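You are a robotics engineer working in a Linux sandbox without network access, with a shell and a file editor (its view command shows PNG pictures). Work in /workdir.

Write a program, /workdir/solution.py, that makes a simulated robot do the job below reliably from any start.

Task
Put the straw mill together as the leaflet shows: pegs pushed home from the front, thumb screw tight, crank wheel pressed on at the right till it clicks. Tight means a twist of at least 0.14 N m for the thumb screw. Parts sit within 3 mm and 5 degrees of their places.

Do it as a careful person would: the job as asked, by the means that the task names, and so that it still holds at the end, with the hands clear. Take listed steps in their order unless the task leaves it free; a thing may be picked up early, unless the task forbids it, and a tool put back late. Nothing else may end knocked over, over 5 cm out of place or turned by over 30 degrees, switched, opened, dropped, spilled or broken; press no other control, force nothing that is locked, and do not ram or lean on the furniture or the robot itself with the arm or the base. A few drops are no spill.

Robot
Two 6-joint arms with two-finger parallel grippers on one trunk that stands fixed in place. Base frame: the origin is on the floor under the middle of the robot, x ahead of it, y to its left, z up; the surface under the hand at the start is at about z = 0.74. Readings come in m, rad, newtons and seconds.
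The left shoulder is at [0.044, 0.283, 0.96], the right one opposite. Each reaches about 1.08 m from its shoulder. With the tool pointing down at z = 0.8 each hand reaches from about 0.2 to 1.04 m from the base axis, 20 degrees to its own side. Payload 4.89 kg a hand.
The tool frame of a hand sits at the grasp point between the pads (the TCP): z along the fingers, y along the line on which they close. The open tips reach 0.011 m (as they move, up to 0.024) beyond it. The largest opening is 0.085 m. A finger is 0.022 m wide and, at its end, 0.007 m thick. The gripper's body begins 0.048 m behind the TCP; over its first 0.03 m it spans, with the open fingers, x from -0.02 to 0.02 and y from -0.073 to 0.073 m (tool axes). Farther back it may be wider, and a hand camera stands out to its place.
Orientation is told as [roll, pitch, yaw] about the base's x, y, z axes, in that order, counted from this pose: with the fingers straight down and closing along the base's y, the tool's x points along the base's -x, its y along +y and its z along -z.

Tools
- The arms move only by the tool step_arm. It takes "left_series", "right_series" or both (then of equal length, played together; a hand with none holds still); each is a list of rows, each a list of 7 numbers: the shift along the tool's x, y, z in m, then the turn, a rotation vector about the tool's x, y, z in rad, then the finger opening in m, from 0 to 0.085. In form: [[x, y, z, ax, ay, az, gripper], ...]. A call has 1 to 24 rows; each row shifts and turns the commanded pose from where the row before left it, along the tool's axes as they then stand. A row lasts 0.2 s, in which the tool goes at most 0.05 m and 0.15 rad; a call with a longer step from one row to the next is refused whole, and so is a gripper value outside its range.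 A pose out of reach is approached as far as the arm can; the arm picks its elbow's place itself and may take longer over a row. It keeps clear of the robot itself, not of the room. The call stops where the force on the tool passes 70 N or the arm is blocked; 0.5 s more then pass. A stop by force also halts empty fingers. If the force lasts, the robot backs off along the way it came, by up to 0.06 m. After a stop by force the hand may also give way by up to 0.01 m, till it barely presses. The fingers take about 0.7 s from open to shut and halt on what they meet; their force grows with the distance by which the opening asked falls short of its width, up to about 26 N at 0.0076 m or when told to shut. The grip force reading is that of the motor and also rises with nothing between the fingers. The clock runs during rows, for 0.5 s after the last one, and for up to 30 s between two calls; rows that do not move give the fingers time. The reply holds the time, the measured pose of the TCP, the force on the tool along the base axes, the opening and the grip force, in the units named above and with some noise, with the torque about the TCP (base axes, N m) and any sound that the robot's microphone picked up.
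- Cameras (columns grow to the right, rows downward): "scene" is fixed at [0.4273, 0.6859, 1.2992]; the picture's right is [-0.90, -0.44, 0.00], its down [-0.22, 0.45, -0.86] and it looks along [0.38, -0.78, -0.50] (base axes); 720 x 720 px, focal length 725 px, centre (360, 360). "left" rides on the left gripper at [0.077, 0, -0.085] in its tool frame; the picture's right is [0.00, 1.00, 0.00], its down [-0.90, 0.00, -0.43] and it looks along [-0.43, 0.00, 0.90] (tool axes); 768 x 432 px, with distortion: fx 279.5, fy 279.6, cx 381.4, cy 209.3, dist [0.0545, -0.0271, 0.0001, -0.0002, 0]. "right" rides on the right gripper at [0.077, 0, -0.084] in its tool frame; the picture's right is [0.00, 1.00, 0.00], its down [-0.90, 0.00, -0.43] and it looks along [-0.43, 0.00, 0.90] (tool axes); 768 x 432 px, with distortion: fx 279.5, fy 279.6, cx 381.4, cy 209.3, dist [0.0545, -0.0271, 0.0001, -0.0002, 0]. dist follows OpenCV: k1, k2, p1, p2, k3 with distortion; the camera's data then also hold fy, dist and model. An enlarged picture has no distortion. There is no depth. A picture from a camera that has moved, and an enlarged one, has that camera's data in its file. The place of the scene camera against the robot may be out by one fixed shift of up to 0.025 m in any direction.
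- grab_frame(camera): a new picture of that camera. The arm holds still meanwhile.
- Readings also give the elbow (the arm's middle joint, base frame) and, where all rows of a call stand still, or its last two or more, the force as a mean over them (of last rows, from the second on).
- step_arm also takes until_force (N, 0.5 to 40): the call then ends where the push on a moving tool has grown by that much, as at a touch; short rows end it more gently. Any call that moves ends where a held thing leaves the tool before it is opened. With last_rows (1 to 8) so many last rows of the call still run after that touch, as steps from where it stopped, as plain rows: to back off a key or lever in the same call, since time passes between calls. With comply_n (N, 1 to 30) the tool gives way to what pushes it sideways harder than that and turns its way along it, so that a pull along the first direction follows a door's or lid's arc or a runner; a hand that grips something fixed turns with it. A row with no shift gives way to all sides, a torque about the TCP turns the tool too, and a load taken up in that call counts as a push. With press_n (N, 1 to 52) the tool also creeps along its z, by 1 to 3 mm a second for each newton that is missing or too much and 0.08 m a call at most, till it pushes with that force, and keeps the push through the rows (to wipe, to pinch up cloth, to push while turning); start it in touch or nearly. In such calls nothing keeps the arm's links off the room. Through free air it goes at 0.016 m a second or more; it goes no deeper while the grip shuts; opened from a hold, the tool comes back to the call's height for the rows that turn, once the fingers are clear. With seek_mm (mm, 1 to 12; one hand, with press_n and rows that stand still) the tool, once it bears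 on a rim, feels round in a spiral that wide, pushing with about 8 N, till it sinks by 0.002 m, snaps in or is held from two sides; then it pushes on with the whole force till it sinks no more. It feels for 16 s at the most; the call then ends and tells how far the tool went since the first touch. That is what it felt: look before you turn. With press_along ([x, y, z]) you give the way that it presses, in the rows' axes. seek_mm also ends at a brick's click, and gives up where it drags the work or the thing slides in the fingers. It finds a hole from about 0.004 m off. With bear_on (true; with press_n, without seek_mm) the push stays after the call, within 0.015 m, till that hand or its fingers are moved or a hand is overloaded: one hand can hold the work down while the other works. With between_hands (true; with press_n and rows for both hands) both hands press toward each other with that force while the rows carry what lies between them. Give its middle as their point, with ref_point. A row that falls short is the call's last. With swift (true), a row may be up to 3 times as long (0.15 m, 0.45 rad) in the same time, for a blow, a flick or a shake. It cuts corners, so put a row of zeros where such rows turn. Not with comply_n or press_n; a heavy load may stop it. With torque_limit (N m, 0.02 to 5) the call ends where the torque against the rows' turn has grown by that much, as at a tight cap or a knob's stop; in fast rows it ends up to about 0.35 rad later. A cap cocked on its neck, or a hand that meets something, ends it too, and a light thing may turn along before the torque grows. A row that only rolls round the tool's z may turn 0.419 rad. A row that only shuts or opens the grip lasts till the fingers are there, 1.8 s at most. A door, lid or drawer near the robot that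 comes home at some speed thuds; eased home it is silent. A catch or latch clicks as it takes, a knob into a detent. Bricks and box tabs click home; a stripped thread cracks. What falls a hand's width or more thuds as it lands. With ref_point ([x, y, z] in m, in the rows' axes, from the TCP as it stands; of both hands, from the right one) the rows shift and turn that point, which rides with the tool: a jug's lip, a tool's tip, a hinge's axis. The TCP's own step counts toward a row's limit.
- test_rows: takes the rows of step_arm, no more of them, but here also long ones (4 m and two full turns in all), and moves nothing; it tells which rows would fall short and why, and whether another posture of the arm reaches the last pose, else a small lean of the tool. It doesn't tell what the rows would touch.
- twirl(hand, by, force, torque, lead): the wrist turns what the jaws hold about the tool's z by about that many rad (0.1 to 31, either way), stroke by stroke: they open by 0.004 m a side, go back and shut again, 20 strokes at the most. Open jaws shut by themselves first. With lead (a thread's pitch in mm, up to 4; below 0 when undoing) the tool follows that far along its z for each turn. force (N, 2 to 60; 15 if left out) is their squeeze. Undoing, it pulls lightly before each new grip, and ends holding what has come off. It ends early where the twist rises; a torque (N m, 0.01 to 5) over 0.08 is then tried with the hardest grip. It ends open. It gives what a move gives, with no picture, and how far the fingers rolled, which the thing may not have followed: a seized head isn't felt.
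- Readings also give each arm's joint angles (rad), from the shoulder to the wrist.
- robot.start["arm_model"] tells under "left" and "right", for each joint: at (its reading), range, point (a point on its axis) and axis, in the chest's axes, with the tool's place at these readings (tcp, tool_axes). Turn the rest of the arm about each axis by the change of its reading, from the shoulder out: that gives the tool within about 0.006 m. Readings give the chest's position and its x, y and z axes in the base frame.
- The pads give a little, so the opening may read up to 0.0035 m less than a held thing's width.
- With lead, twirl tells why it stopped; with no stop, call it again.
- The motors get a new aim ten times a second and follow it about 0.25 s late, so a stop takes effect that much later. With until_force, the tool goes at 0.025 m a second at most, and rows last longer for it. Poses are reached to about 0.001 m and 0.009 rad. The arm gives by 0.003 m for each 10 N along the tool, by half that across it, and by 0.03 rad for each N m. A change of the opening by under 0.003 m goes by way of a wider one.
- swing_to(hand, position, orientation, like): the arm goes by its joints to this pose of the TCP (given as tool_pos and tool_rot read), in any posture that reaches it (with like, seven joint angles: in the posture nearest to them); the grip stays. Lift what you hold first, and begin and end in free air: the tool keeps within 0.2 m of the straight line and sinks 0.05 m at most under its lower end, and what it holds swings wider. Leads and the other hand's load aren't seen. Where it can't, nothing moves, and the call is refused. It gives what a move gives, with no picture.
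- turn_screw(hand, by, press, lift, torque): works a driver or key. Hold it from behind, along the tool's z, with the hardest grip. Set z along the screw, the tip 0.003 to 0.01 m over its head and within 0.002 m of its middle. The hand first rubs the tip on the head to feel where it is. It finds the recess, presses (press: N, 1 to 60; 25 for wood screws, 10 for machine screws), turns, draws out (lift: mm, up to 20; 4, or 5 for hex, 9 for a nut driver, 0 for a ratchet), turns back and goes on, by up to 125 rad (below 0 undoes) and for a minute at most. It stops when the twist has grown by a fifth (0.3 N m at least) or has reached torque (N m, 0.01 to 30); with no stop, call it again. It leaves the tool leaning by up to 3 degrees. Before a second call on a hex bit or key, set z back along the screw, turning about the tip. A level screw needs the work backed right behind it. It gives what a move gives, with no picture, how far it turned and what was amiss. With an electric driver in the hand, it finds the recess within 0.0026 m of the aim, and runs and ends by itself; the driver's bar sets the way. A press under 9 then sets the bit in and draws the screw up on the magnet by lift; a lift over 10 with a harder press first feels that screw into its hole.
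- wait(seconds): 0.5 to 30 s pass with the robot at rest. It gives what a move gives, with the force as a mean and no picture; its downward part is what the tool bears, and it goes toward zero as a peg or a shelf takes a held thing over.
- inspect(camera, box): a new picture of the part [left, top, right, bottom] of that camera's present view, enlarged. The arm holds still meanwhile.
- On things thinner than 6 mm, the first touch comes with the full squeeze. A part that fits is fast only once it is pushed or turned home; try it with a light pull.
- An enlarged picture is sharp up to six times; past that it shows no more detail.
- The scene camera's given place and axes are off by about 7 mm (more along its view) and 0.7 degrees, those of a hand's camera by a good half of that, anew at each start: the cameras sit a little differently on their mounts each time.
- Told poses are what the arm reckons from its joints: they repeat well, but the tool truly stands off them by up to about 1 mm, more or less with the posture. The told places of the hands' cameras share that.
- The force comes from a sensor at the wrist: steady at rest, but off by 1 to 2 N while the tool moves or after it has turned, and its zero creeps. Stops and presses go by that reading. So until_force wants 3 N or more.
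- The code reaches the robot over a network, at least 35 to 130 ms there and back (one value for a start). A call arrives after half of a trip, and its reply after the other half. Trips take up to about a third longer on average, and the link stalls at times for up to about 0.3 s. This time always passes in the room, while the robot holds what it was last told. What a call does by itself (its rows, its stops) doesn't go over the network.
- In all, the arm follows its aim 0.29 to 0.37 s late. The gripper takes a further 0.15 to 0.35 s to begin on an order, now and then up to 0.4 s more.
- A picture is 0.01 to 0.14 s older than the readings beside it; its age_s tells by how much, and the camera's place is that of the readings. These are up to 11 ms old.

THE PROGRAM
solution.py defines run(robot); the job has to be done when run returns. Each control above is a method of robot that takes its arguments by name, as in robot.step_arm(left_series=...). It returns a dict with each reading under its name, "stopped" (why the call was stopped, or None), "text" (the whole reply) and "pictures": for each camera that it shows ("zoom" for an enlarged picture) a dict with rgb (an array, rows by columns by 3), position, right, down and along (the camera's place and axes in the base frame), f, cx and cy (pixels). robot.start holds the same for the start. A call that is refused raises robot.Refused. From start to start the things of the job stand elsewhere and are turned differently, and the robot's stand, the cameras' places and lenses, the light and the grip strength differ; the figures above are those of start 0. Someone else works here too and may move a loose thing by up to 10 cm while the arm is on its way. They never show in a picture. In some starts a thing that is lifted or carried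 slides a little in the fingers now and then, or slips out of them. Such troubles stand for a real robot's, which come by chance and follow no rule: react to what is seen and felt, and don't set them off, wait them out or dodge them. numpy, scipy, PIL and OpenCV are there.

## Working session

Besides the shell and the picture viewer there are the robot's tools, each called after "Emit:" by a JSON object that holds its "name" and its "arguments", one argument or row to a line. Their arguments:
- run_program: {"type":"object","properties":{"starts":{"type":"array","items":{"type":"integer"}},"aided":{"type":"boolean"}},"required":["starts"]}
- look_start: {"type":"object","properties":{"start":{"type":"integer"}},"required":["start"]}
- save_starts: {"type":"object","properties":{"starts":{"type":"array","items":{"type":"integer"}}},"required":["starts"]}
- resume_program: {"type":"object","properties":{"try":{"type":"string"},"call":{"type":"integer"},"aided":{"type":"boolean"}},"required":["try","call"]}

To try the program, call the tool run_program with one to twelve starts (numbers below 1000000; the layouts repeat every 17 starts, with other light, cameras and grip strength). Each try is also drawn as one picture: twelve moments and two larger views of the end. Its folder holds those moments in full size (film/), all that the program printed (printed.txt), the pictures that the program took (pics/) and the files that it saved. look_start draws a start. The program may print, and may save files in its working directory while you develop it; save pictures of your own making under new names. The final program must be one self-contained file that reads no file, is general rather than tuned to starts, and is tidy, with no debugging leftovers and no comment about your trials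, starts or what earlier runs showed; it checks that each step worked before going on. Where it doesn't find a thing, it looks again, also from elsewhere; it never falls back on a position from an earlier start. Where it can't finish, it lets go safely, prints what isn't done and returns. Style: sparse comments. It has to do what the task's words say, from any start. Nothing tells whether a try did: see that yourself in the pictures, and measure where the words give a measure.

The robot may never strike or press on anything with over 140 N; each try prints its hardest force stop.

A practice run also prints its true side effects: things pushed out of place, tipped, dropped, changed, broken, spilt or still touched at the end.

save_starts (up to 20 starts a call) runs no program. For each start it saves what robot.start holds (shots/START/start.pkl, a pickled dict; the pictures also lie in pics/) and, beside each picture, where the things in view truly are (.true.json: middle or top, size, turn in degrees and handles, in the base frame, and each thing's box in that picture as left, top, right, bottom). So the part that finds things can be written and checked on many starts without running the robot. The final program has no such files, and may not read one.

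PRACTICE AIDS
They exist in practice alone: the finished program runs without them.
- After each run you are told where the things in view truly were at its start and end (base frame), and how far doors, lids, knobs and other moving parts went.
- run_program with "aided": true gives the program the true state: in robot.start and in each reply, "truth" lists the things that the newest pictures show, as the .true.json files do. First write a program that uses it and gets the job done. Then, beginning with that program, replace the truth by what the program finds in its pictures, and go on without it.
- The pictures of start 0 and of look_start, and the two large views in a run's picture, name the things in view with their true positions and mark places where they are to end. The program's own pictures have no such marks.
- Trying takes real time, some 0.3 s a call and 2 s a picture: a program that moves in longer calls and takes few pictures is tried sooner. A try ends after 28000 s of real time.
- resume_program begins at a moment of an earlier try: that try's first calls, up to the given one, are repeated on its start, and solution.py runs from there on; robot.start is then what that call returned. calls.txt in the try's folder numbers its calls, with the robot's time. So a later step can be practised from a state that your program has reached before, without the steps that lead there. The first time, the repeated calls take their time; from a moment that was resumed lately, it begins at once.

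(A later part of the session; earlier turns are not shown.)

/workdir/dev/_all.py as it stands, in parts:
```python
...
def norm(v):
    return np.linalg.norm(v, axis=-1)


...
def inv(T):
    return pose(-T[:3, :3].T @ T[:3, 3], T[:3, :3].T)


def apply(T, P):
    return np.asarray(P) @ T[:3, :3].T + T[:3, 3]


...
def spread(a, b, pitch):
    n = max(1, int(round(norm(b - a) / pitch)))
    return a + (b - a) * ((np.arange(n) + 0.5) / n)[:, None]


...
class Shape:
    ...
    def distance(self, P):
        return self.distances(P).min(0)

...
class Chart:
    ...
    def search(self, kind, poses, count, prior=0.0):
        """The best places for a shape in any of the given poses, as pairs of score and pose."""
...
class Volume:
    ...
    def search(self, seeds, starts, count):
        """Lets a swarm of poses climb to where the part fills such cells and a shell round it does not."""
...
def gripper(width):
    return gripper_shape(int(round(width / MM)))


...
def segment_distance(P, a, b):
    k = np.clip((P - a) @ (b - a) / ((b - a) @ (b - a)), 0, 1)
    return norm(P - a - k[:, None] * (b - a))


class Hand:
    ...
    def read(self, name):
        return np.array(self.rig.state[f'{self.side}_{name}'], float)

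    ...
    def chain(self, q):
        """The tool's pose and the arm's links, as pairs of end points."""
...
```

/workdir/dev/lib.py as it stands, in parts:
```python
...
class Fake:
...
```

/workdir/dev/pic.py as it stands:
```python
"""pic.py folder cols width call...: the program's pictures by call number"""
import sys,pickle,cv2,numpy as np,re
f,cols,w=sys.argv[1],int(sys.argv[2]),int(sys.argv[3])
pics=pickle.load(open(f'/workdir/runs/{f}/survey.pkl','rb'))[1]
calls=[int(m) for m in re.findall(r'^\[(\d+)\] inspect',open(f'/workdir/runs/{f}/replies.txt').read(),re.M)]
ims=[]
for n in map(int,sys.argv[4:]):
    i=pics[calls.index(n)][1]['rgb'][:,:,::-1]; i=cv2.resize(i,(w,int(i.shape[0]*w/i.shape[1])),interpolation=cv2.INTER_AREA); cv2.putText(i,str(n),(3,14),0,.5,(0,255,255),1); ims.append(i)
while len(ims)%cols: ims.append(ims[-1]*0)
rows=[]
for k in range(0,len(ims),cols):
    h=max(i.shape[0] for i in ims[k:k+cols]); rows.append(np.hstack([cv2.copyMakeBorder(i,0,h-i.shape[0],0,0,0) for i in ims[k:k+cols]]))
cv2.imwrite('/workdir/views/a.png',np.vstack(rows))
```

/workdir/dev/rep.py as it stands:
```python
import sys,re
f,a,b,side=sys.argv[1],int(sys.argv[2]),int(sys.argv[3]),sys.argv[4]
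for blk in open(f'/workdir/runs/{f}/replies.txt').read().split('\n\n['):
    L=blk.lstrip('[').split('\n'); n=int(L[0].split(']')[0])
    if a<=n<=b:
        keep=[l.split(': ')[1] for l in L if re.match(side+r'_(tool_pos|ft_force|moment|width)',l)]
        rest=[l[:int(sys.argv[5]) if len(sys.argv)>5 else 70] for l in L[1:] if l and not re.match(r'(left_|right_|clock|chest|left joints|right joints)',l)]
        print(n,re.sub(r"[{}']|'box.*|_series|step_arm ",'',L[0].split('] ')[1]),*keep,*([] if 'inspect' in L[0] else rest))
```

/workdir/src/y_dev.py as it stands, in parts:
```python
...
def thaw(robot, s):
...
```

Emit:
{"name": "run_program", "arguments": {
  "starts": [94,58,57,56,43,60,63,64],
  "aided": true
}}

```text
start 94: the program ran to its end; ended at 513 s after 212 calls; force stops 12, the hardest at 114 N; side effects: none; picture: runs/032_start94/film.png
truly, at the start (base frame, m): long pale roller middle [0.526, 0.131, 0.765], turned -171.0 degrees; short dark roller middle [0.511, 0.21, 0.765], turned 180.0 degrees; brass saddle middle [0.667, 0.291, 0.753], turned -179.0 degrees; beech bridge middle [0.927, 0.274, 0.749], turned -19.0 degrees; locking peg middle [0.857, 0.173, 0.749], turned -16.0 degrees; straw guide middle [0.615, 0.018, 0.75], turned -146.0 degrees; locking peg middle [0.789, 0.017, 0.749], turned 176.0 degrees; straw guide middle [0.492, 0.035, 0.75], turned 107.0 degrees; thumb screw middle [0.966, 0.19, 0.762], turned -88.0 degrees; crank wheel middle [0.924, 0.019, 0.76], turned 36.0 degrees; roller rest middle [0.514, 0.17, 0.745], turned 4.0 degrees; straw mill leaflet middle [0.858, 0.498, 0.873], turned -6.0 degrees
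truly, at the end (base frame, m): long pale roller middle [0.74, 0.19, 0.792], turned 90.0 degrees; short dark roller middle [0.731, 0.189, 0.831], turned 91.0 degrees; brass saddle middle [0.351, 0.066, 0.753], turned -120.0 degrees; beech bridge middle [0.927, 0.274, 0.749], turned -19.0 degrees; locking peg middle [0.857, 0.173, 0.749], turned -16.0 degrees; straw guide middle [0.615, 0.018, 0.75], turned -146.0 degrees; locking peg middle [0.789, 0.017, 0.749], turned 176.0 degrees; straw guide middle [0.492, 0.035, 0.75], turned 107.0 degrees; thumb screw middle [0.966, 0.19, 0.762], turned -88.0 degrees; crank wheel middle [0.924, 0.019, 0.76], turned 36.0 degrees; roller rest middle [0.514, 0.171, 0.745], turned 4.0 degrees; straw mill leaflet middle [0.858, 0.498, 0.873], turned -6.0 degrees
 on its way: stopped in row 13 (right hand): the force on the tool passed its limit at 90 N (the readings are from after the stop); the commanded pose is now the measured one
saddle: the right arm was stopped on its way: stopped in row 5 (right hand): the force on the tool passed its limit at 91 N (the readings are from after the stop); the commanded pose is now the measured one
saddle: the right arm was stopped on its way: stopped in row 5 (right hand): the force on the tool passed its limit at 98 N (the readings are from after the stop); the commanded pose is now the measured one
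saddle: the right arm was stopped on its way: stopped in row 5 (right hand): the force on the tool passed its limit at 109 N (the readings are from after the stop); the commanded pose is now the measured one
saddle: the right arm was stopped on its way: stopped in row 5 (right hand): the force on the tool passed its limit at 96 N (the readings are from after the stop); the commanded pose is now the measured one
saddle: the right arm was stopped on its way: stopped in row 5 (right hand): the force on the tool passed its limit at 77 N (the readings are from after the stop); the commanded pose is now the measured one
saddle: the right arm was stopped on its way: stopped in row 5 (right hand): the force on the tool passed its limit at 114 N (the readings are from after the stop); the commanded pose is now the measured one
saddle: the right arm was stopped on its way: stopped in row 5 (right hand): the force on the tool passed its limit at 80 N (the readings are from after the stop); the commanded pose is now the measured one
saddle: the right arm was stopped on its way: stopped in row 5 (right hand): the force on the tool passed its limit at 104 N (the readings are from after the stop); the commanded pose is now the measured one
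saddle: the right arm was stopped on its way: stopped in row 5 (right hand): the force on the tool passed its limit at 113 N (the readings are from after the stop); the commanded pose is now the measured one
saddle: the right arm was stopped on its way: stopped in row 5 (right hand): the force on the tool passed its limit at 103 N (the readings are from after the stop); the commanded pose is now the measured one
the saddle could not be put in
Stopped: Setback('the right arm was stopped on its way: stopped in row 5 (right hand): the force on the tool passed its limit at 80 N (the readings are from after the stop); the commanded pose is now the measured one')

start 58: the program ran to its end; ended at 2413 s after 1080 calls; force stops 0; side effects: none; picture: runs/032_start58/film.png
truly, at the start (base frame, m): long pale roller middle [0.845, 0.181, 0.765], turned 115.0 degrees; short dark roller middle [0.918, 0.215, 0.765], turned 105.0 degrees; brass saddle middle [0.688, 0.106, 0.753], turned -144.0 degrees; beech bridge middle [0.655, -0.258, 0.749], turned -72.0 degrees; locking peg middle [0.846, -0.238, 0.749], turned -67.0 degrees; straw guide middle [0.814, 0.316, 0.75], turned 106.0 degrees; locking peg middle [0.859, -0.299, 0.749], turned -81.0 degrees; straw guide middle [0.965, 0.057, 0.75], turned 13.0 degrees; thumb screw middle [0.853, -0.375, 0.762], turned 138.0 degrees; crank wheel middle [0.755, -0.367, 0.76], turned -94.0 degrees; screw block middle [0.866, -0.407, 0.752], turned -101.0 degrees; beaded caul middle [0.71, -0.655, 0.747], turned -90.0 degrees
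truly, at the end (base frame, m): long pale roller middle [0.84, -0.088, 0.792], turned 180.0 degrees; short dark roller middle [0.84, -0.079, 0.832], turned 0.0 degrees; brass saddle middle [0.84, -0.08, 0.85], turned 90.0 degrees; beech bridge middle [0.84, -0.081, 0.878], turned -90.0 degrees; locking peg middle [0.83, -0.136, 0.878], turned -90.0 degrees; straw guide middle [0.896, -0.081, 0.804], turned -90.0 degrees; locking peg middle [0.83, -0.026, 0.878], turned 90.0 degrees; straw guide middle [0.784, -0.081, 0.804], turned 90.0 degrees; thumb screw middle [0.84, -0.081, 0.886], turned 14.0 degrees; crank wheel middle [0.84, -0.168, 0.792], turned 1.0 degrees
pale roller: dropped for the test
bridge: dropped for the test
left peg: dropped for the test
right peg: no peg is seen
right peg: dropped for the test
thumb screw: the screw is not where it was
thumb screw: dropped for the test

start 57: the program ran to its end; ended at 1633 s after 635 calls; force stops 0; side effects: mill idler on the floor; picture: runs/032_start57/film.png
truly, at the start (base frame, m): long pale roller middle [0.836, 0.151, 0.765], turned 79.0 degrees; short dark roller middle [0.916, 0.137, 0.765], turned 69.0 degrees; brass saddle middle [0.727, -0.028, 0.753], turned 106.0 degrees; beech bridge middle [1.06, -0.436, 0.749], turned -122.0 degrees; locking peg middle [0.726, -0.215, 0.749], turned 79.0 degrees; straw guide middle [1.05, 0.108, 0.75], turned -74.0 degrees; locking peg middle [0.749, -0.34, 0.749], turned -106.0 degrees; straw guide middle [0.71, 0.176, 0.75], turned 25.0 degrees; thumb screw middle [0.894, -0.409, 0.766], turned -175.0 degrees; crank wheel middle [0.769, -0.435, 0.76], turned -20.0 degrees
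truly, at the end (base frame, m): long pale roller middle [0.89, -0.139, 0.792], turned 180.0 degrees; short dark roller middle [0.625, 0.255, 0.02], turned 10.0 degrees; brass saddle middle [0.727, -0.028, 0.753], turned 106.0 degrees; beech bridge middle [1.06, -0.436, 0.749], turned -122.0 degrees; locking peg middle [0.726, -0.215, 0.749], turned 79.0 degrees; straw guide middle [1.05, 0.108, 0.75], turned -74.0 degrees; locking peg middle [0.749, -0.34, 0.749], turned -106.0 degrees; straw guide middle [0.71, 0.176, 0.75], turned 25.0 degrees; thumb screw middle [0.894, -0.409, 0.766], turned -175.0 degrees; crank wheel middle [0.769, -0.435, 0.76], turned -20.0 degrees
dark roller: dropped for the test
dark roller: no dark roller is seen
dark roller: no dark roller is seen
dark roller: no dark roller is seen
dark roller: no dark roller is seen
dark roller: no dark roller is seen
the dark roller could not be put in

start 56: the program ran to its end; ended at 1772 s after 774 calls; force stops 0; side effects: mill screw was dropped, not set down; mill drive was dropped, not set down; mill bridge was dropped, not set down; picture: runs/032_start56/film.png
truly, at the start (base frame, m): long pale roller middle [0.824, 0.121, 0.765], turned 89.0 degrees; short dark roller middle [0.904, 0.12, 0.765], turned 79.0 degrees; brass saddle middle [0.704, 0.134, 0.753], turned 27.0 degrees; beech bridge middle [0.93, -0.424, 0.749], turned 115.0 degrees; locking peg middle [0.835, -0.288, 0.749], turned 52.0 degrees; straw guide middle [1.01, 0.108, 0.75], turned -71.0 degrees; locking peg middle [0.698, -0.339, 0.749], turned -96.0 degrees; straw guide middle [0.682, 0.232, 0.75], turned 129.0 degrees; thumb screw middle [0.817, -0.416, 0.762], turned 45.0 degrees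; crank wheel middle [0.712, -0.408, 0.76], turned -118.0 degrees; screw block middle [0.82, -0.448, 0.752], turned -111.0 degrees
truly, at the end (base frame, m): long pale roller middle [0.84, -0.138, 0.792], turned 0.0 degrees; short dark roller middle [0.841, -0.129, 0.832], turned 180.0 degrees; brass saddle middle [0.84, -0.129, 0.85], turned -90.0 degrees; beech bridge middle [0.84, -0.13, 0.878], turned -90.0 degrees; locking peg middle [0.83, -0.075, 0.878], turned -90.0 degrees; straw guide middle [0.784, -0.13, 0.804], turned -90.0 degrees; locking peg middle [0.83, -0.185, 0.878], turned -90.0 degrees; straw guide middle [0.896, -0.13, 0.804], turned 90.0 degrees; thumb screw middle [0.84, -0.13, 0.886], turned -16.0 degrees; crank wheel middle [0.84, -0.218, 0.792], turned 179.0 degrees
pale roller: dropped for the test
dark roller: dropped for the test
bridge: dropped for the test
left peg: the peg slipped out of the fingers
thumb screw: dropped for the test
thumb screw: the screw is not seen in the fingers
thumb screw: the screw slipped out of the fingers
crank wheel: dropped for the test

start 43: the program ran to its end; ended at 1798 s after 677 calls; force stops 0; side effects: none; picture: runs/032_start43/film.png
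truly, at the start (base frame, m): long pale roller middle [0.526, 0.131, 0.765], turned -171.0 degrees; short dark roller middle [0.511, 0.21, 0.765], turned 180.0 degrees; brass saddle middle [0.667, 0.291, 0.753], turned -179.0 degrees; beech bridge middle [0.927, 0.274, 0.749], turned -19.0 degrees; locking peg middle [0.857, 0.173, 0.749], turned -16.0 degrees; straw guide middle [0.615, 0.018, 0.75], turned -146.0 degrees; locking peg middle [0.789, 0.017, 0.749], turned 176.0 degrees; straw guide middle [0.492, 0.035, 0.75], turned 107.0 degrees; thumb screw middle [0.966, 0.19, 0.762], turned -88.0 degrees; crank wheel middle [0.924, 0.02, 0.76], turned 36.0 degrees; straw mill leaflet middle [0.858, 0.498, 0.873], turned -6.0 degrees
truly, at the end (base frame, m): long pale roller middle [0.74, 0.19, 0.792], turned -90.0 degrees; short dark roller middle [0.592, 0.603, 0.76], turned -84.0 degrees; brass saddle middle [0.667, 0.291, 0.753], turned -179.0 degrees; beech bridge middle [0.927, 0.274, 0.749], turned -19.0 degrees; locking peg middle [0.857, 0.173, 0.749], turned -16.0 degrees; straw guide middle [0.615, 0.018, 0.75], turned -146.0 degrees; locking peg middle [0.789, 0.017, 0.749], turned 176.0 degrees; straw guide middle [0.492, 0.035, 0.75], turned 107.0 degrees; thumb screw middle [0.966, 0.19, 0.762], turned -88.0 degrees; crank wheel middle [0.924, 0.02, 0.76], turned 36.0 degrees; roller rest middle [0.507, 0.172, 0.745], turned 10.0 degrees; straw mill leaflet middle [0.858, 0.498, 0.873], turned -6.0 degrees
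pale roller: dropped for the test
dark roller: dropped for the test
dark roller: no dark roller is seen
dark roller: no dark roller is seen
dark roller: no dark roller is seen
dark roller: no dark roller is seen
dark roller: no dark roller is seen
the dark roller could not be put in

start 60: the program ran to its end; ended at 821 s after 344 calls; force stops 0; side effects: mill saddle is still touched; picture: runs/032_start60/film.png
truly, at the start (base frame, m): long pale roller middle [0.526, 0.131, 0.765], turned -171.0 degrees; short dark roller middle [0.511, 0.21, 0.765], turned 180.0 degrees; brass saddle middle [0.667, 0.291, 0.753], turned -179.0 degrees; beech bridge middle [0.927, 0.274, 0.749], turned -19.0 degrees; locking peg middle [0.857, 0.173, 0.749], turned -16.0 degrees; straw guide middle [0.615, 0.018, 0.75], turned -146.0 degrees; locking peg middle [0.789, 0.017, 0.749], turned 176.0 degrees; straw guide middle [0.492, 0.035, 0.75], turned 107.0 degrees; thumb screw middle [0.966, 0.19, 0.762], turned -88.0 degrees; crank wheel middle [0.924, 0.019, 0.76], turned 36.0 degrees; roller rest middle [0.514, 0.17, 0.745], turned 4.0 degrees
truly, at the end (base frame, m): long pale roller middle [0.741, 0.19, 0.792], turned 90.0 degrees; short dark roller middle [0.731, 0.19, 0.832], turned 90.0 degrees; brass saddle middle [0.49, -0.419, 1.086], turned 180.0 degrees; beech bridge middle [0.927, 0.274, 0.749], turned -19.0 degrees; locking peg middle [0.857, 0.173, 0.749], turned -16.0 degrees; straw guide middle [0.615, 0.018, 0.75], turned -146.0 degrees; locking peg middle [0.789, 0.017, 0.749], turned 176.0 degrees; straw guide middle [0.492, 0.035, 0.75], turned 107.0 degrees; thumb screw middle [0.966, 0.19, 0.762], turned -88.0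 degrees; crank wheel middle [0.924, 0.019, 0.76], turned 36.0 degrees; roller rest middle [0.514, 0.17, 0.745], turned 3.0 degrees; straw mill leaflet middle [0.858, 0.498, 0.873], turned -6.0 degrees
pale roller: dropped for the test
dark roller: dropped for the test
saddle: dropped for the test
saddle: the fingers did not close on the saddle as they should
saddle: the fingers did not close on the saddle as they should
saddle: no clear way for the right arm
saddle: no clear way for the right arm
saddle: no clear way for the right arm
saddle: no clear way for the right arm
saddle: no clear way for the right arm
the saddle could not be put in
Stopped: Setback('no clear way for the right arm')

start 63: the program ran to its end; ended at 1658 s after 693 calls; force stops 0; side effects: none; picture: runs/032_start63/film.png
truly, at the start (base frame, m): long pale roller middle [0.744, 0.239, 0.765], turned 81.0 degrees; short dark roller middle [0.824, 0.228, 0.765], turned 71.0 degrees; brass saddle middle [0.686, 0.114, 0.753], turned -11.0 degrees; beech bridge middle [0.951, -0.26, 0.749], turned 109.0 degrees; locking peg middle [0.682, -0.083, 0.749], turned 142.0 degrees; straw guide middle [0.647, 0.211, 0.75], turned -95.0 degrees; locking peg middle [0.789, -0.184, 0.749], turned -63.0 degrees; straw guide middle [1.004, 0.305, 0.75], turned 152.0 degrees; thumb screw middle [0.704, -0.271, 0.762], turned -122.0 degrees; crank wheel middle [0.712, -0.377, 0.76], turned -119.0 degrees; screw block middle [0.82, -0.35, 0.752], turned -90.0 degrees; roller rest middle [0.785, 0.238, 0.745], turned -105.0 degrees
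truly, at the end (base frame, m): long pale roller middle [0.84, -0.038, 0.792], turned 0.0 degrees; short dark roller middle [0.841, -0.029, 0.832], turned 0.0 degrees; brass saddle middle [0.84, -0.03, 0.85], turned 90.0 degrees; beech bridge middle [0.84, -0.031, 0.878], turned -90.0 degrees; locking peg middle [0.83, 0.025, 0.878], turned -90.0 degrees; straw guide middle [0.896, -0.03, 0.804], turned -90.0 degrees; locking peg middle [0.83, -0.085, 0.878], turned -90.0 degrees; straw guide middle [0.784, -0.031, 0.804], turned -90.0 degrees; thumb screw middle [0.84, -0.031, 0.886], turned 139.0 degrees; crank wheel middle [0.84, -0.118, 0.792], turned 2.0 degrees; beaded caul middle [0.71, -0.605, 0.747], turned -90.0 degrees
dark roller: dropped for the test
bridge: dropped for the test
right peg: dropped for the test
front guide: dropped for the test
front guide: the fingers met something on the way to the guide
crank wheel: dropped for the test

start 64: the program ran to its end; ended at 1488 s after 649 calls; force stops 0; side effects: none; picture: runs/032_start64/film.png
truly, at the start (base frame, m): long pale roller middle [0.908, 0.109, 0.765], turned 90.0 degrees; short dark roller middle [0.989, 0.111, 0.765], turned 81.0 degrees; brass saddle middle [0.783, 0.145, 0.753], turned 42.0 degrees; beech bridge middle [0.91, -0.451, 0.749], turned -179.0 degrees; locking peg middle [0.72, -0.212, 0.749], turned -129.0 degrees; straw guide middle [0.684, 0.26, 0.75], turned -61.0 degrees; locking peg middle [0.926, -0.197, 0.749], turned -77.0 degrees; straw guide middle [0.803, 0.295, 0.75], turned -70.0 degrees; thumb screw middle [0.796, -0.347, 0.762], turned 1.0 degrees; crank wheel middle [0.696, -0.316, 0.76], turned -25.0 degrees; screw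 block middle [0.807, -0.374, 0.752], turned -72.0 degrees
truly, at the end (base frame, m): long pale roller middle [0.84, -0.088, 0.792], turned 0.0 degrees; short dark roller middle [0.841, -0.079, 0.832], turned -180.0 degrees; brass saddle middle [0.84, -0.079, 0.85], turned 90.0 degrees; beech bridge middle [0.84, -0.08, 0.878], turned -90.0 degrees; locking peg middle [0.83, -0.024, 0.878], turned -90.0 degrees; straw guide middle [0.896, -0.08, 0.804], turned -90.0 degrees; locking peg middle [0.83, -0.134, 0.878], turned -90.0 degrees; straw guide middle [0.784, -0.08, 0.804], turned -90.0 degrees; thumb screw middle [0.84, -0.08, 0.886], turned 55.0 degrees; crank wheel middle [0.84, -0.168, 0.792], turned 178.0 degrees
pale roller: dropped for the test
bridge: dropped for the test
right peg: dropped for the test
thumb screw: dropped for the test
front guide: dropped for the test
```

```bash
cd /workdir/dev; sed -n '/DROP saddle/,$p' ../runs/032_start94/log.txt | cut -c1-200 | grep -v refit | head -20; python rep.py 032_start94 186 204 right 100;  python rep.py 032_start94 194 200 left 100; echo; sed -n '/DROP saddle/,$p' ../runs/032_start60/log.txt | cut -c1-200 | grep -v "refit [^s]" | grep -v "refit screw"
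```

```text
[143] DROP saddle [667.1 292.3 900. ]
[143] SETBACK dropped for the test
[161]   top 447.39 255.02
[161]   top 426.85 278.33
[161]   top 512.45 495.54
[180] found saddle 0.76 [667.4 293.8 764.8] True 163.00
[180] search 0 []
[180] plan saddle right 9.73 HANDOVER  [-66.8   0.   -3. ] 11.60 0.00
[185] plan saddle right 9.85 HANDOVER  [-64.1   0.   -4.8] 11.60 0.00
[191]   closed 12.00 42.00 [-0.5  0.1  4.2] [ 1.3 -0.3 -1.4]
[193]   slid? 0.53 0.80
[193]   sight saddle (0.80 205) [-1.  -1.2  6.1] [  -0.7 -110.7    2. ]
[196]   slid? 0.25 0.74
[196]   sight saddle (0.25 200) [0.8 0.8 0.8] [-1.1 -0.2 -0.4]
[196] SETBACK the saddle is not seen in the fingers
[197] SETBACK the right arm was stopped on its way: stopped in row 13 (right hand): the force on the tool passed its limit at 90 N (the readings are from after the stop); the commanded pose is now the
[198] SETBACK the right arm was stopped on its way: stopped in row 5 (right hand): the force on the tool passed its limit at 91 N (the readings are from after the stop); the commanded pose is now the 
[199] SETBACK the right arm was stopped on its way: stopped in row 5 (right hand): the force on the tool passed its limit at 98 N (the readings are from after the stop); the commanded pose is now the 
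[200] SETBACK the right arm was stopped on its way: stopped in row 5 (right hand): the force on the tool passed its limit at 109 N (the readings are from after the stop); the commanded pose is now the
[201] SETBACK the right arm was stopped on its way: stopped in row 5 (right hand): the force on the tool passed its limit at 96 N (the readings are from after the stop); the commanded pose is now the 
186 right: 3 [0.5659, 0.2751, 0.8297] [-0.9, 6.3, 0.1] [-0.66, -0.09, -0.61] 0.0252
187 right: 3 [0.5713, 0.2786, 0.8261] [-1.2, 6.6, 0.0] [-0.73, -0.14, -0.58] 0.0252
188 inspect camera: right, box: [153, 0, 601, 251]
189 right: 4 [0.5825, 0.2837, 0.8062] [-1.5, 6.2, -0.2] [-0.66, -0.17, -0.57] 0.0252
190 right: 9, until_force: 6 [0.6023, 0.2905, 0.7786] [-0.6, 0.3, 0.9] [-0.05, -0.01, -0.05] 0.0252
191 right: 3 [0.6021, 0.2908, 0.7802] [-0.5, 0.1, 4.2] [-0.07, -0.01, -0.05] 0.012
192 right: 5, until_force: 15 [0.6027, 0.2907, 0.8184] [0.5, 0.8, -3.3] [-0.07, 0.06, -0.06] 0.012
193 inspect camera: right, box: [88, 0, 665, 324]
194 right: 13 [0.5139, 0.2486, 0.9581] [1.6, 0.4, -3.0] [0.01, 0.24, 0.1] 0.012
195 right: 12 [0.3648, 0.1761, 0.9402] [3.1, -2.4, -1.9] [0.15, 0.34, 0.43] 0.012
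196 inspect camera: right, box: [105, 9, 644, 312]
197 right: 14 [0.3849, 0.1293, 0.8748] [-1.3, -2.2, 4.4] [0.45, 0.58, -0.06] 0.0137 stops so far: 1, the hardest at 90 N stopped in row 13 (right hand): the force on the tool passed its limit at 90 N (the readings are fro
198 right: 5 [0.3876, 0.1251, 0.8745] [2.3, -4.2, 0.9] [0.06, 0.2, -0.19] 0.012 stops so far: 2, the hardest at 91 N stopped in row 5 (right hand): the force on the tool passed its limit at 91 N (the readings are from
199 right: 5 [0.39, 0.127, 0.8741] [2.3, -3.6, 2.2] [0.18, 0.18, -0.22] 0.012 stops so far: 3, the hardest at 98 N stopped in row 5 (right hand): the force on the tool passed its limit at 98 N (the readings are from
200 right: 5 [0.3895, 0.1259, 0.8741] [0.4, -4.3, -0.1] [0.18, 0.17, -0.18] 0.012 stops so far: 4, the hardest at 109 N stopped in row 5 (right hand): the force on the tool passed its limit at 109 N (the readings are fro
201 right: 5 [0.3894, 0.1254, 0.8741] [1.7, -2.6, 0.9] [0.26, -0.04, -0.17] 0.012 stops so far: 5, the hardest at 109 N stopped in row 5 (right hand): the force on the tool passed its limit at 96 N (the readings are from
202 right: 5 [0.3885, 0.1242, 0.8739] [1.5, -2.9, -0.8] [0.37, 0.26, -0.25] 0.012 stops so far: 6, the hardest at 109 N stopped in row 5 (right hand): the force on the tool passed its limit at 77 N (the readings are from
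203 right: 5 [0.3892, 0.1234, 0.8737] [0.2, -2.9, 0.1] [0.34, 0.23, -0.21] 0.012 stops so far: 7, the hardest at 114 N stopped in row 5 (right hand): the force on the tool passed its limit at 114 N (the readings are fro
204 right: 5 [0.3884, 0.1223, 0.8738] [0.6, -3.3, 0.9] [0.5, 0.16, -0.25] 0.012 stops so far: 8, the hardest at 114 N stopped in row 5 (right hand): the force on the tool passed its limit at 80 N (the readings are from
194 right: 13 [0.5005, 0.4201, 1.0799] [-0.6, 1.2, -0.1] [-0.16, -0.08, 0.0] 0.0324
195 right: 12 [0.5004, 0.4201, 1.0799] [0.2, 0.3, -0.6] [-0.04, 0.02, -0.01] 0.0324
196 inspect camera: right, box: [105, 9, 644, 312]
197 right: 14 [0.4994, 0.4203, 1.081] [-0.1, 1.0, 0.6] [-0.16, 0.02, -0.01] 0.0324 stops so far: 1, the hardest at 90 N stopped in row 13 (right hand): the force on the tool passed its limit at 90 N (the readings are fro
198 right: 5 [0.4999, 0.4207, 1.0801] [0.3, 0.6, 0.0] [-0.06, 0.08, -0.01] 0.0324 stops so far: 2, the hardest at 91 N stopped in row 5 (right hand): the force on the tool passed its limit at 91 N (the readings are from
199 right: 5 [0.4998, 0.4202, 1.0803] [-0.2, 1.0, -0.2] [-0.14, 0.0, 0.0] 0.0324 stops so far: 3, the hardest at 98 N stopped in row 5 (right hand): the force on the tool passed its limit at 98 N (the readings are from
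200 right: 5 [0.5001, 0.42, 1.0801] [0.2, 0.8, -0.8] [-0.11, 0.04, -0.02] 0.0324 stops so far: 4, the hardest at 109 N stopped in row 5 (right hand): the force on the tool passed its limit at 109 N (the readings are fro

[190] DROP saddle [667.  292.1 922.9]
[190] SETBACK dropped for the test
[208]   top 474.04 229.64
[208]   top 557.21 513.56
[208]   top 427.41 266.04
[227] found saddle 1.27 [664.6 338.7 752.3] False 178.89
[227] search 0 []
[227] plan saddle left 7.24 HANDOVER  [-16.2   0.   -3.4] 11.60 0.00
[230]   refit saddle (0.98 276) level [-0.  -0.2  0.3  1.9  3.   0.4]
[233]   closed 11.90 35.50 [ 0.7 -0.3  0.2] [-0.5 -0.2  0.2]
[235]   sight saddle (0.98 185) [-0.3  0.7 -0.1] [-1.8 -0.9  4.5]
[237]   sight saddle (0.97 180) [0.1 0.3 0.5] [ 1.6  1.4 -1. ]
[241]   examine saddle 0.97 299 [-308.1  123.2  134.1] [ 0.1 -0.3 -0.1]
[244]   closed 0.00 25.80 [0.  0.2 0. ] [  7.8  47.8 -72.4]
[246] SETBACK the fingers did not close on the saddle as they should
[251]   down 0.11 [-0.2 -0.2 -2. ] stopped in row 10 (left hand): the force on the tool changed by as much as was asked; the commanded pose now lies on the row's line, as far along as the tool got
[254]   refit saddle (0.96 271) level [ 1.1  0.5  0.1 -1.4  3.1  0.5]
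[272]   top 510.11 274.12
[272]   top 585.59 529.03
[272]   top 443.17 277.26
[272]   refit saddle (0.95 1344) level [-0.5  0.1  0.  -8.3 -2.1  0.8]
[272] search 0 []
[272] plan saddle right 7.24 HANDOVER  [-16.2   0.   -3.4] 11.60 0.00
[276]   refit saddle (0.99 280) level [ 0.4 -0.4  0.  -2.8  3.3 -0.4]
[279]   closed 11.90 36.00 [ 0.3 -0.4  0.4] [ 0.7  0.  -0.3]
[281]   sight saddle (0.95 205) [0.2 0.6 0. ] [-1.5 -0.6  1.4]
[284]   sight saddle (0.96 211) [ 0.1 -0.9 -0. ] [-0.4  1.  -0.1]
[287]   examine saddle 0.91 291 [-339.3  129.4  121.6] [0.5 0.2 0.5]
[291]   closed 0.00 29.20 [-0.1  0.1 -0.5] [ 21.6  33.1 -24.8]
[293] SETBACK the fingers did not close on the saddle as they should
[294] SETBACK no clear way for the right arm
[295] SETBACK no clear way for the right arm
[299]   down 0.15 [ 0.  -0.1 -2.3] stopped in row 10 (right hand): the force on the tool changed by as much as was asked; the commanded pose now lies on the row's line, as far along as the tool got
[302]   refit saddle (0.97 271) level [-0.1  0.1  0.1 -1.9 -1.5 -0.1]
[319]   top 506.26 268.26
[319]   top 587.95 527.52
[319]   top 433.45 265.36
[319]   refit saddle (0.93 1290) level [-0.2  0.7 -0.2 -1.7  1.1  0. ]
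[319] search 0 []
[319] plan saddle left 7.24 HANDOVER  [-16.2   0.   -3.4] 11.60 0.00
[322]   refit saddle (0.97 237) level [-0.1 -0.2 -0.3  1.6  1.3 -1.6]
[325]   closed 11.90 35.40 [-1.1  0.2 -0.1] [-0.7 -0.8 -0.2]
[327]   sight saddle (0.97 165) [-0.1 -0.5 -0.1] [-0.4 -4.4 -2. ]
[329]   sight saddle (0.96 159) [-1.4  0.1 -0.5] [6.  1.2 0.6]
[332]   examine saddle 0.99 176 [-392.1 -134.8  136.1] [ 0.1  0.2 -0.2]
[335]   closed 11.90 35.80 [-0.4  0.1  0.2] [ 0.3 -1.   0.3]
[339]   sight saddle (0.94 72) [ 0.1 -0.2  0.4] [ 0.1 -2.4 -0.4]
[339] SETBACK no clear way for the right arm
[339] SETBACK no clear way for the right arm
[339] SETBACK no clear way for the right arm
[339] GIVEN UP the saddle could not be put in
[341]   down -0.05 [-0.5  0.9 -0.5] stopped in row 23 (right hand): the force on the tool changed by as much as was asked; the commanded pose now lies on the row's line, as far along as the tool got
[344] END ['saddle', 'bridge', 'left peg', 'right peg', 'thumb screw', 'back guide', 'front guide', 'crank wheel'] 206.68
```

View /workdir/runs/032_start94/film.png

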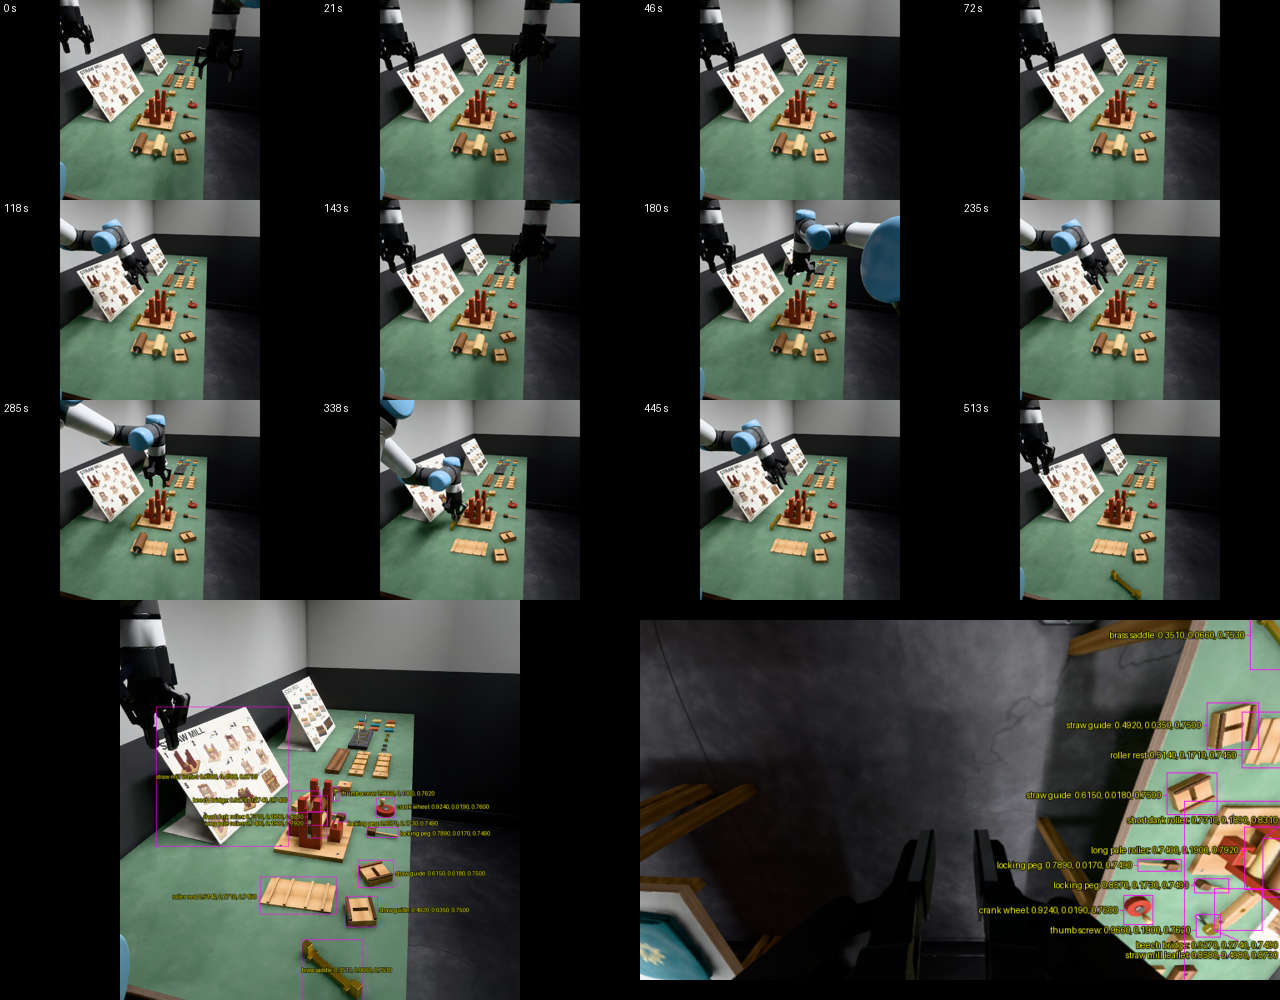

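```bash
cd /workdir/dev; python rep.py 032_start60 238 246 right 260; python rep.py 032_start60 285 294 left 260;  python rep.py 032_start60 330 344 right 160; grep -A14 -E "^\[(243|290|339)\]" ../runs/032_start60/replies.txt | grep -E "^\[|joint|rot|pos"; python pic.py 032_start60 2 640 241 287 332 339
```

```text
238 right: 3 [0.5005, -0.4199, 1.0793] [-0.7, -0.3, -0.6] [0.05, -0.11, -0.01] 0.0231
239 right: 16 [0.424, -0.0689, 0.9815] [0.0, -2.5, -0.8] [0.33, -0.12, 0.13] 0.0231
240 right: 16 [0.3578, 0.2386, 0.8965] [-0.5, -3.0, -1.6] [0.34, -0.3, 0.26] 0.0231 right hand out of reach, approached as far as the arm can: row 12 (row 12: the arm would meet the other arm; short by 0.005 m and 0.017 rad)
241 inspect camera: right, box: [133, 103, 384, 244]
242 right: 8 [0.3579, 0.2385, 0.8966] [-0.4, -3.1, -1.4] [0.33, -0.27, 0.27] 0.0231 right hand out of reach, approached as far as the arm can: row 1 (row 1: the arm would meet the other arm; short by 0.009 m and 0.035 rad)
243 right: 9, until_force: 6 [0.3588, 0.2384, 0.8956] [-0.2, 0.6, 0.3] [-0.06, 0.03, -0.08] 0.0231 right hand out of reach, approached as far as the arm can: row 2 (row 2: the arm would meet the other arm; short by 0.004 m and 0.0 rad)
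244 right: 3 [0.3589, 0.2384, 0.8956] [0.0, 0.2, 0.0] [-0.03, 0.0, -0.03] 0.0
245 right: 3 [0.3589, 0.2384, 0.8956] [-0.1, 0.4, 0.2] [-0.05, 0.01, -0.05] 0.0241
246 right: 6 [0.3113, 0.2242, 0.9288] [-0.2, 1.1, -0.1] [-0.08, -0.01, -0.13] 0.0241
285 left: 3 [0.501, 0.4198, 1.079] [-1.3, -0.5, 1.5] [0.01, -0.16, -0.01] 0.0238
286 left: 16 [0.5026, 0.4165, 1.0693] [-1.3, -1.0, 2.1] [0.07, -0.18, -0.01] 0.0238 left hand out of reach, approached as far as the arm can: row 2 (row 2: the arm would meet the other arm; short by 0.015 m and 0.07 rad)
287 inspect camera: left, box: [174, 9, 382, 127]
288 left: 13 [0.4722, 0.3719, 0.9548] [-0.2, 1.2, 1.9] [-0.2, -0.21, 0.09] 0.0238
289 left: 13 [0.4573, 0.3491, 0.8957] [0.7, 2.2, 2.2] [-0.2, -0.23, 0.26] 0.0238 left hand out of reach, approached as far as the arm can: row 7 (row 7: the arm would meet the other arm; short by 0.004 m and 0.017 rad)
290 left: 9, until_force: 6 [0.4288, 0.3525, 0.8773] [3.6, 0.7, -1.0] [0.03, 0.01, 0.06] 0.0238
291 left: 3 [0.4274, 0.3521, 0.8767] [-0.1, 0.1, -0.5] [-0.01, 0.06, -0.01] 0.0
292 left: 3 [0.4276, 0.3525, 0.8771] [0.0, 2.7, 0.1] [0.02, 0.04, -0.06] 0.0241
293 left: 6 [0.4595, 0.3491, 0.8969] [-0.4, 0.0, -0.1] [0.01, -0.01, -0.01] 0.0241 left hand out of reach, approached as far as the arm can: row 4 (row 4: the arm would meet the other arm; short by 0.011 m and 0.0 rad)
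294 left: 15 [0.4619, 0.3556, 0.9116] [-0.5, -0.2, -0.4] [-0.02, 0.01, -0.05] 0.0241 left hand out of reach, approached as far as the arm can: row 4 (row 4: the arm would meet the other arm; short by 0.012 m and 0.07 rad)
330 right: 3 [0.4997, -0.4198, 1.08] [-1.8, 1.3, 0.4] [-0.22, -0.16, 0.0] 0.0238
331 right: 17 [0.4115, 0.0263, 0.8845] [-2.3, 2.5, 0.1] [-0.18, -0.11, 0.18] 0.0238
332 inspect camera: right, box: [212, 59, 536, 241]
333 right: 4 [0.3896, 0.0344, 0.8727] [-1.7, 2.4, -0.3] [-0.14, -0.02, 0.19] 0.0238
334 right: 9, until_force: 6 [0.3619, 0.0453, 0.8553] [0.2, -0.3, -0.5] [0.04, 0.07, -0.03] 0.0238
335 right: 3 [0.3619, 0.0453, 0.8553] [-0.4, 0.1, 0.2] [0.04, -0.02, -0.02] 0.0119
336 left: 3 [0.3618, 0.0454, 0.855] [-0.4, -0.1, 0.0] [-0.01, -0.05, -0.03] 0.0119
337 left: 8 [0.3618, 0.0454, 0.8549] [-0.3, 0.2, 0.1] [-0.03, -0.05, 0.0] 0.0119
338 left: 14 [0.362, 0.0454, 0.8549] [-0.4, -0.3, -0.1] [0.01, -0.03, -0.06] 0.0119
339 inspect camera: right, box: [91, 45, 636, 351]
340 right: 24, until_force: 4 [0.362, 0.0459, 0.819] [0.1, 0.1, 0.9] [-0.05, -0.1, 0.03] 0.0119
341 right: 23, until_force: 4 [0.3615, 0.0454, 0.7876] [-0.5, 0.9, -0.5] [-0.01, 0.12, 0.11] 0.0119 stopped in row 23 (right hand): the force on the tool changed by as much as was asked; the commanded pose now lies on the row's line, as far along as the tool g
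342 right: 3 [0.3616, 0.0453, 0.7875] [-0.2, 0.0, -0.6] [0.02, 0.08, 0.02] 0.0248
343 right: 7 [0.4101, 0.0261, 0.817] [-0.1, 0.0, -2.7] [0.03, 0.08, -0.02] 0.0248
344 right: 17 [0.4997, -0.4202, 1.0798] [0.4, -0.7, -2.0] [0.06, 0.08, 0.0] 0.0248
[243] step_arm {'right_series': 9, 'until_force': 6}
left_tool_pos: [0.4196, 0.3128, 0.8901]
left_tool_rot: [0.007, 1.047, 0.374]
left_joint angles: [-0.187, 0.447, 0.0, 1.801, 1.208, 1.414, 0.094]
right_tool_pos: [0.3588, 0.2384, 0.8956]
right_tool_rot: [-0.203, 0.971, -3.095]
[290] step_arm {'left_series': 9, 'until_force': 6}
left_tool_pos: [0.4288, 0.3525, 0.8773]
left_tool_rot: [0.522, 0.906, 0.529]
left_joint angles: [-0.08, 0.496, 0.0, 1.745, 1.243, 1.726, 0.274]
right_tool_pos: [0.3954, 0.3137, 0.8774]
right_tool_rot: [-0.548, 0.763, 2.803]
[339] inspect {'camera': 'right', 'box': [91, 45, 636, 351]}
[340] step_arm {'right_series': 24, 'until_force': 4}
left_tool_pos: [0.5001, 0.4205, 1.0799]
left_tool_rot: [-0.002, -0.002, 0.001]
left_joint angles: [-0.312, -0.162, 0.0, 1.881, 1.719, 1.569, -0.311]
right_tool_pos: [0.362, 0.0459, 0.819]
right_tool_rot: [-0.011, 1.052, -0.388]
```

View /workdir/views/a.png

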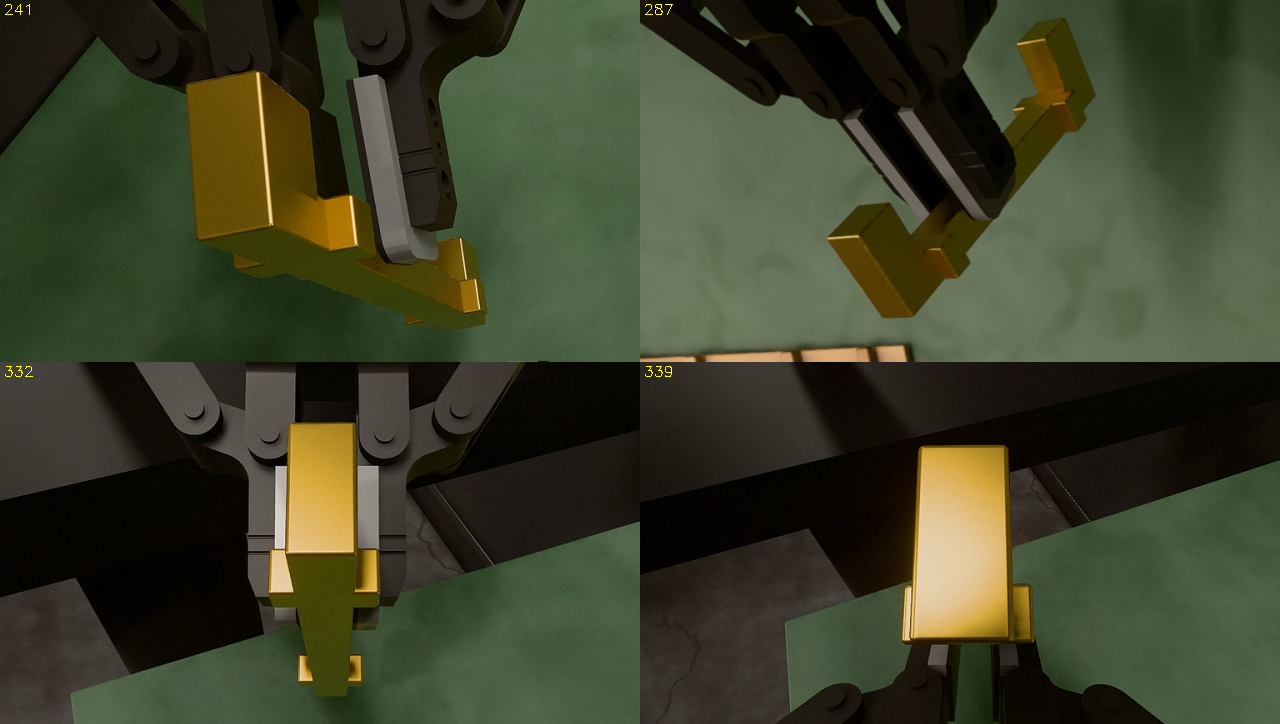

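```bash
cd /workdir/dev; grep -c "approached as far" ../runs/0[23]*/replies.txt | grep -v ":0"; grep -h "approached as far" ../runs/0[23]*/replies.txt | sed -E 's/[0-9]+/N/g' | sort | uniq -c | cut -c1-220; cat > w4.py <<'E'
from lib import *
import re
S=pickle.load(open('../runs/031_start94/ck191.pkl','rb')); job=thaw(Fake(None),S); b=job.bench
R,L=job.rig.hands
for d in sorted(glob.glob('../runs/0[23]*_start*')):
  if not os.path.exists(d+'/replies.txt'): continue
  for blk in open(d+'/replies.txt').read().split('\n\n['):
    try: qs=[np.delete(eval(re.search(s+r'_joint angles: (.*)',blk)[1]),2) for s in ('right','left')]
    except TypeError: continue
    (TR,LR),(TL,LL)=R.chain(qs[0]),L.chain(qs[1])
    if norm((TR-TL)[:3,3])>0.3: continue
    def segs(T,Ls): return [*Ls,apply(T,[(0,0,-.195),(0,0,-.1)]),apply(T,[(0,0,-.1),(0,0,0)])]
    D=np.array([[segment_distance(spread(a,b,.005),c,e).min() for c,e in segs(TL,LL)] for a,b in segs(TR,LR)])
    g=gripper(.024); gg=g.distance(apply(inv(TR)@TL,g.skin)).min()
    lg=min(segment_distance(apply(T,g.skin),a,b).min() for T,Ls in((TR,LL),(TL,LR)) for a,b in Ls)
    if 'approached' in blk or gg<0.012 and 'until_force' in blk: print(d[8:],blk.split(']')[0],'SHORT'*('approached' in blk),'links',D[:4,:4].min().round(3),np.unravel_index(D[:4,:4].argmin(),(4,4)),'link-grip',lg.round(3),'grip',gg.round(3))
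E
OMP_NUM_THREADS=1 python w4.py | sed 's/np.int64//g'
```

```text
../runs/032_start60/replies.txt:9
      5 left hand out of reach, approached as far as the arm can: row N (row N: the arm would meet the other arm; short by N.N m and N.N rad)
      4 right hand out of reach, approached as far as the arm can: row N (row N: the arm would meet the other arm; short by N.N m and N.N rad)
021_start21 135  links 0.318 ((3), (2)) link-grip 0.178 grip 0.006
021_start21 178  links 0.315 ((3), (2)) link-grip 0.175 grip 0.006
023_start103 466  links 0.365 ((3), (2)) link-grip 0.196 grip 0.001
024_start110 154  links 0.375 ((3), (2)) link-grip 0.186 grip 0.006
025_start51 407  links 0.358 ((3), (3)) link-grip 0.198 grip 0.009
025_start53 364  links 0.318 ((3), (3)) link-grip 0.171 grip 0.006
025_start77 549  links 0.337 ((3), (2)) link-grip 0.199 grip 0.002
026_start121 259  links 0.36 ((2), (3)) link-grip 0.198 grip 0.009
029_start133 190  links 0.373 ((3), (2)) link-grip 0.186 grip 0.006
031_start54 247  links 0.37 ((3), (2)) link-grip 0.186 grip 0.005
031_start54 747  links 0.371 ((3), (2)) link-grip 0.2 grip -0.001
031_start57 242  links 0.379 ((3), (2)) link-grip 0.186 grip 0.006
031_start58 222  links 0.375 ((3), (2)) link-grip 0.206 grip 0.004
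031_start62 399  links 0.355 ((2), (3)) link-grip 0.196 grip 0.011
032_start58 478  links 0.36 ((2), (3)) link-grip 0.206 grip 0.009
032_start58 551  links 0.346 ((3), (2)) link-grip 0.195 grip 0.009
032_start60 240 SHORT links 0.406 ((3), (0)) link-grip 0.252 grip 0.027
032_start60 242 SHORT links 0.405 ((3), (0)) link-grip 0.252 grip 0.027
032_start60 243 SHORT links 0.406 ((3), (0)) link-grip 0.252 grip 0.026
032_start60 283 SHORT links 0.363 ((3), (2)) link-grip 0.275 grip 0.122
032_start60 286 SHORT links 0.366 ((3), (2)) link-grip 0.273 grip 0.118
032_start60 289 SHORT links 0.341 ((3), (0)) link-grip 0.229 grip 0.012
032_start60 290  links 0.33 ((3), (0)) link-grip 0.208 grip -0.001
032_start60 293 SHORT links 0.343 ((3), (0)) link-grip 0.231 grip 0.016
032_start60 294 SHORT links 0.349 ((3), (0)) link-grip 0.229 grip 0.023
032_start60 295 SHORT links 0.351 ((3), (0)) link-grip 0.229 grip 0.025
032_start60 334  links 0.367 ((2), (3)) link-grip 0.185 grip 0.005
```

```bash
cd /workdir/dev; cat > w5.py <<'E'
from lib import *
import re
S=pickle.load(open('../runs/031_start94/ck191.pkl','rb')); job=thaw(Fake(None),S); b=job.bench
H=job.rig.hands
for d in sorted(glob.glob('../runs/0[23]*_start*')):
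  if not os.path.exists(d+'/replies.txt'): continue
  if int(d.split('start')[1])%17 not in (9,0): continue
  out=[]
  for blk in open(d+'/replies.txt').read().split('\n\n['):
    try: qs=[np.delete(eval(re.search(s+r'_joint angles: (.*)',blk)[1]),2) for s in ('right','left')]
    except TypeError: continue
    Ls=[h.chain(q)[1] for h,q in zip(H,qs)]
    x=min(L[1:,:,0].min() for L in Ls)
    up=min(segment_distance(np.vstack([spread(a,b,.01) for a,b in Ls[i]]),H[1-i].shoulder,Ls[1-i][0,0]).min() for i in (0,1))
    out.append((round(float(up),3),round(float(x),3),blk.split(']')[0]+'S'*('approached' in blk)))
  print(d[8:],sorted(out)[:3],[o for o in out if 'S' in o[2]], min(o[1] for o in out))
E
OMP_NUM_THREADS=1 python w5.py
```

```text
020_start26 [(0.512, 0.358, '34'), (0.512, 0.358, '374'), (0.546, 0.321, '307')] [] 0.251
022_start34 [(0.644, 0.357, '37'), (0.645, 0.358, '131'), (0.677, 0.332, '34')] [] 0.331
023_start102 [(0.594, 0.274, '38'), (0.594, 0.274, '381'), (0.595, 0.276, '318')] [] 0.274
024_start111 [(0.513, 0.358, '34'), (0.545, 0.321, '275'), (0.545, 0.327, '277')] [] 0.249
025_start51 [(0.565, 0.357, '421'), (0.577, 0.357, '423'), (0.584, 0.644, '270')] [] 0.274
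025_start77 [(0.434, 0.357, '557'), (0.434, 0.357, '558'), (0.435, 0.357, '556')] [] 0.17
026_start119 [(0.645, 0.358, '37'), (0.645, 0.358, '456'), (0.646, 0.358, '409')] [] 0.245
027_start128 [(0.507, 0.36, '404'), (0.509, 0.358, '34'), (0.509, 0.359, '355')] [] 0.25
029_start136 [(0.655, 0.358, '311'), (0.657, 0.359, '38'), (0.658, 0.357, '374')] [] 0.355
030_start145 [(0.511, 0.356, '419'), (0.512, 0.358, '329'), (0.512, 0.358, '34')] [] 0.247
031_start94 [(0.391, 0.285, '225'), (0.391, 0.286, '228'), (0.392, 0.285, '227')] [] 0.212
032_start43 [(0.509, 0.357, '221'), (0.51, 0.357, '184'), (0.51, 0.357, '79')] [] 0.249
032_start60 [(0.207, 0.181, '293S'), (0.208, 0.183, '289S'), (0.209, 0.181, '290')] [(0.256, 0.13, '240S'), (0.256, 0.13, '242S'), (0.256, 0.131, '243S'), (0.238, 0.182, '283S'), (0.238, 0.183, '286S'), (0.208, 0.183, '289S'), (0.207, 0.181, '293S'), (0.212, 0.181, '294S'), (0.213, 0.181, '295S')] 0.055
032_start94 [(0.405, 0.356, '186'), (0.405, 0.357, '184'), (0.413, 0.358, '187')] [] 0.247
```

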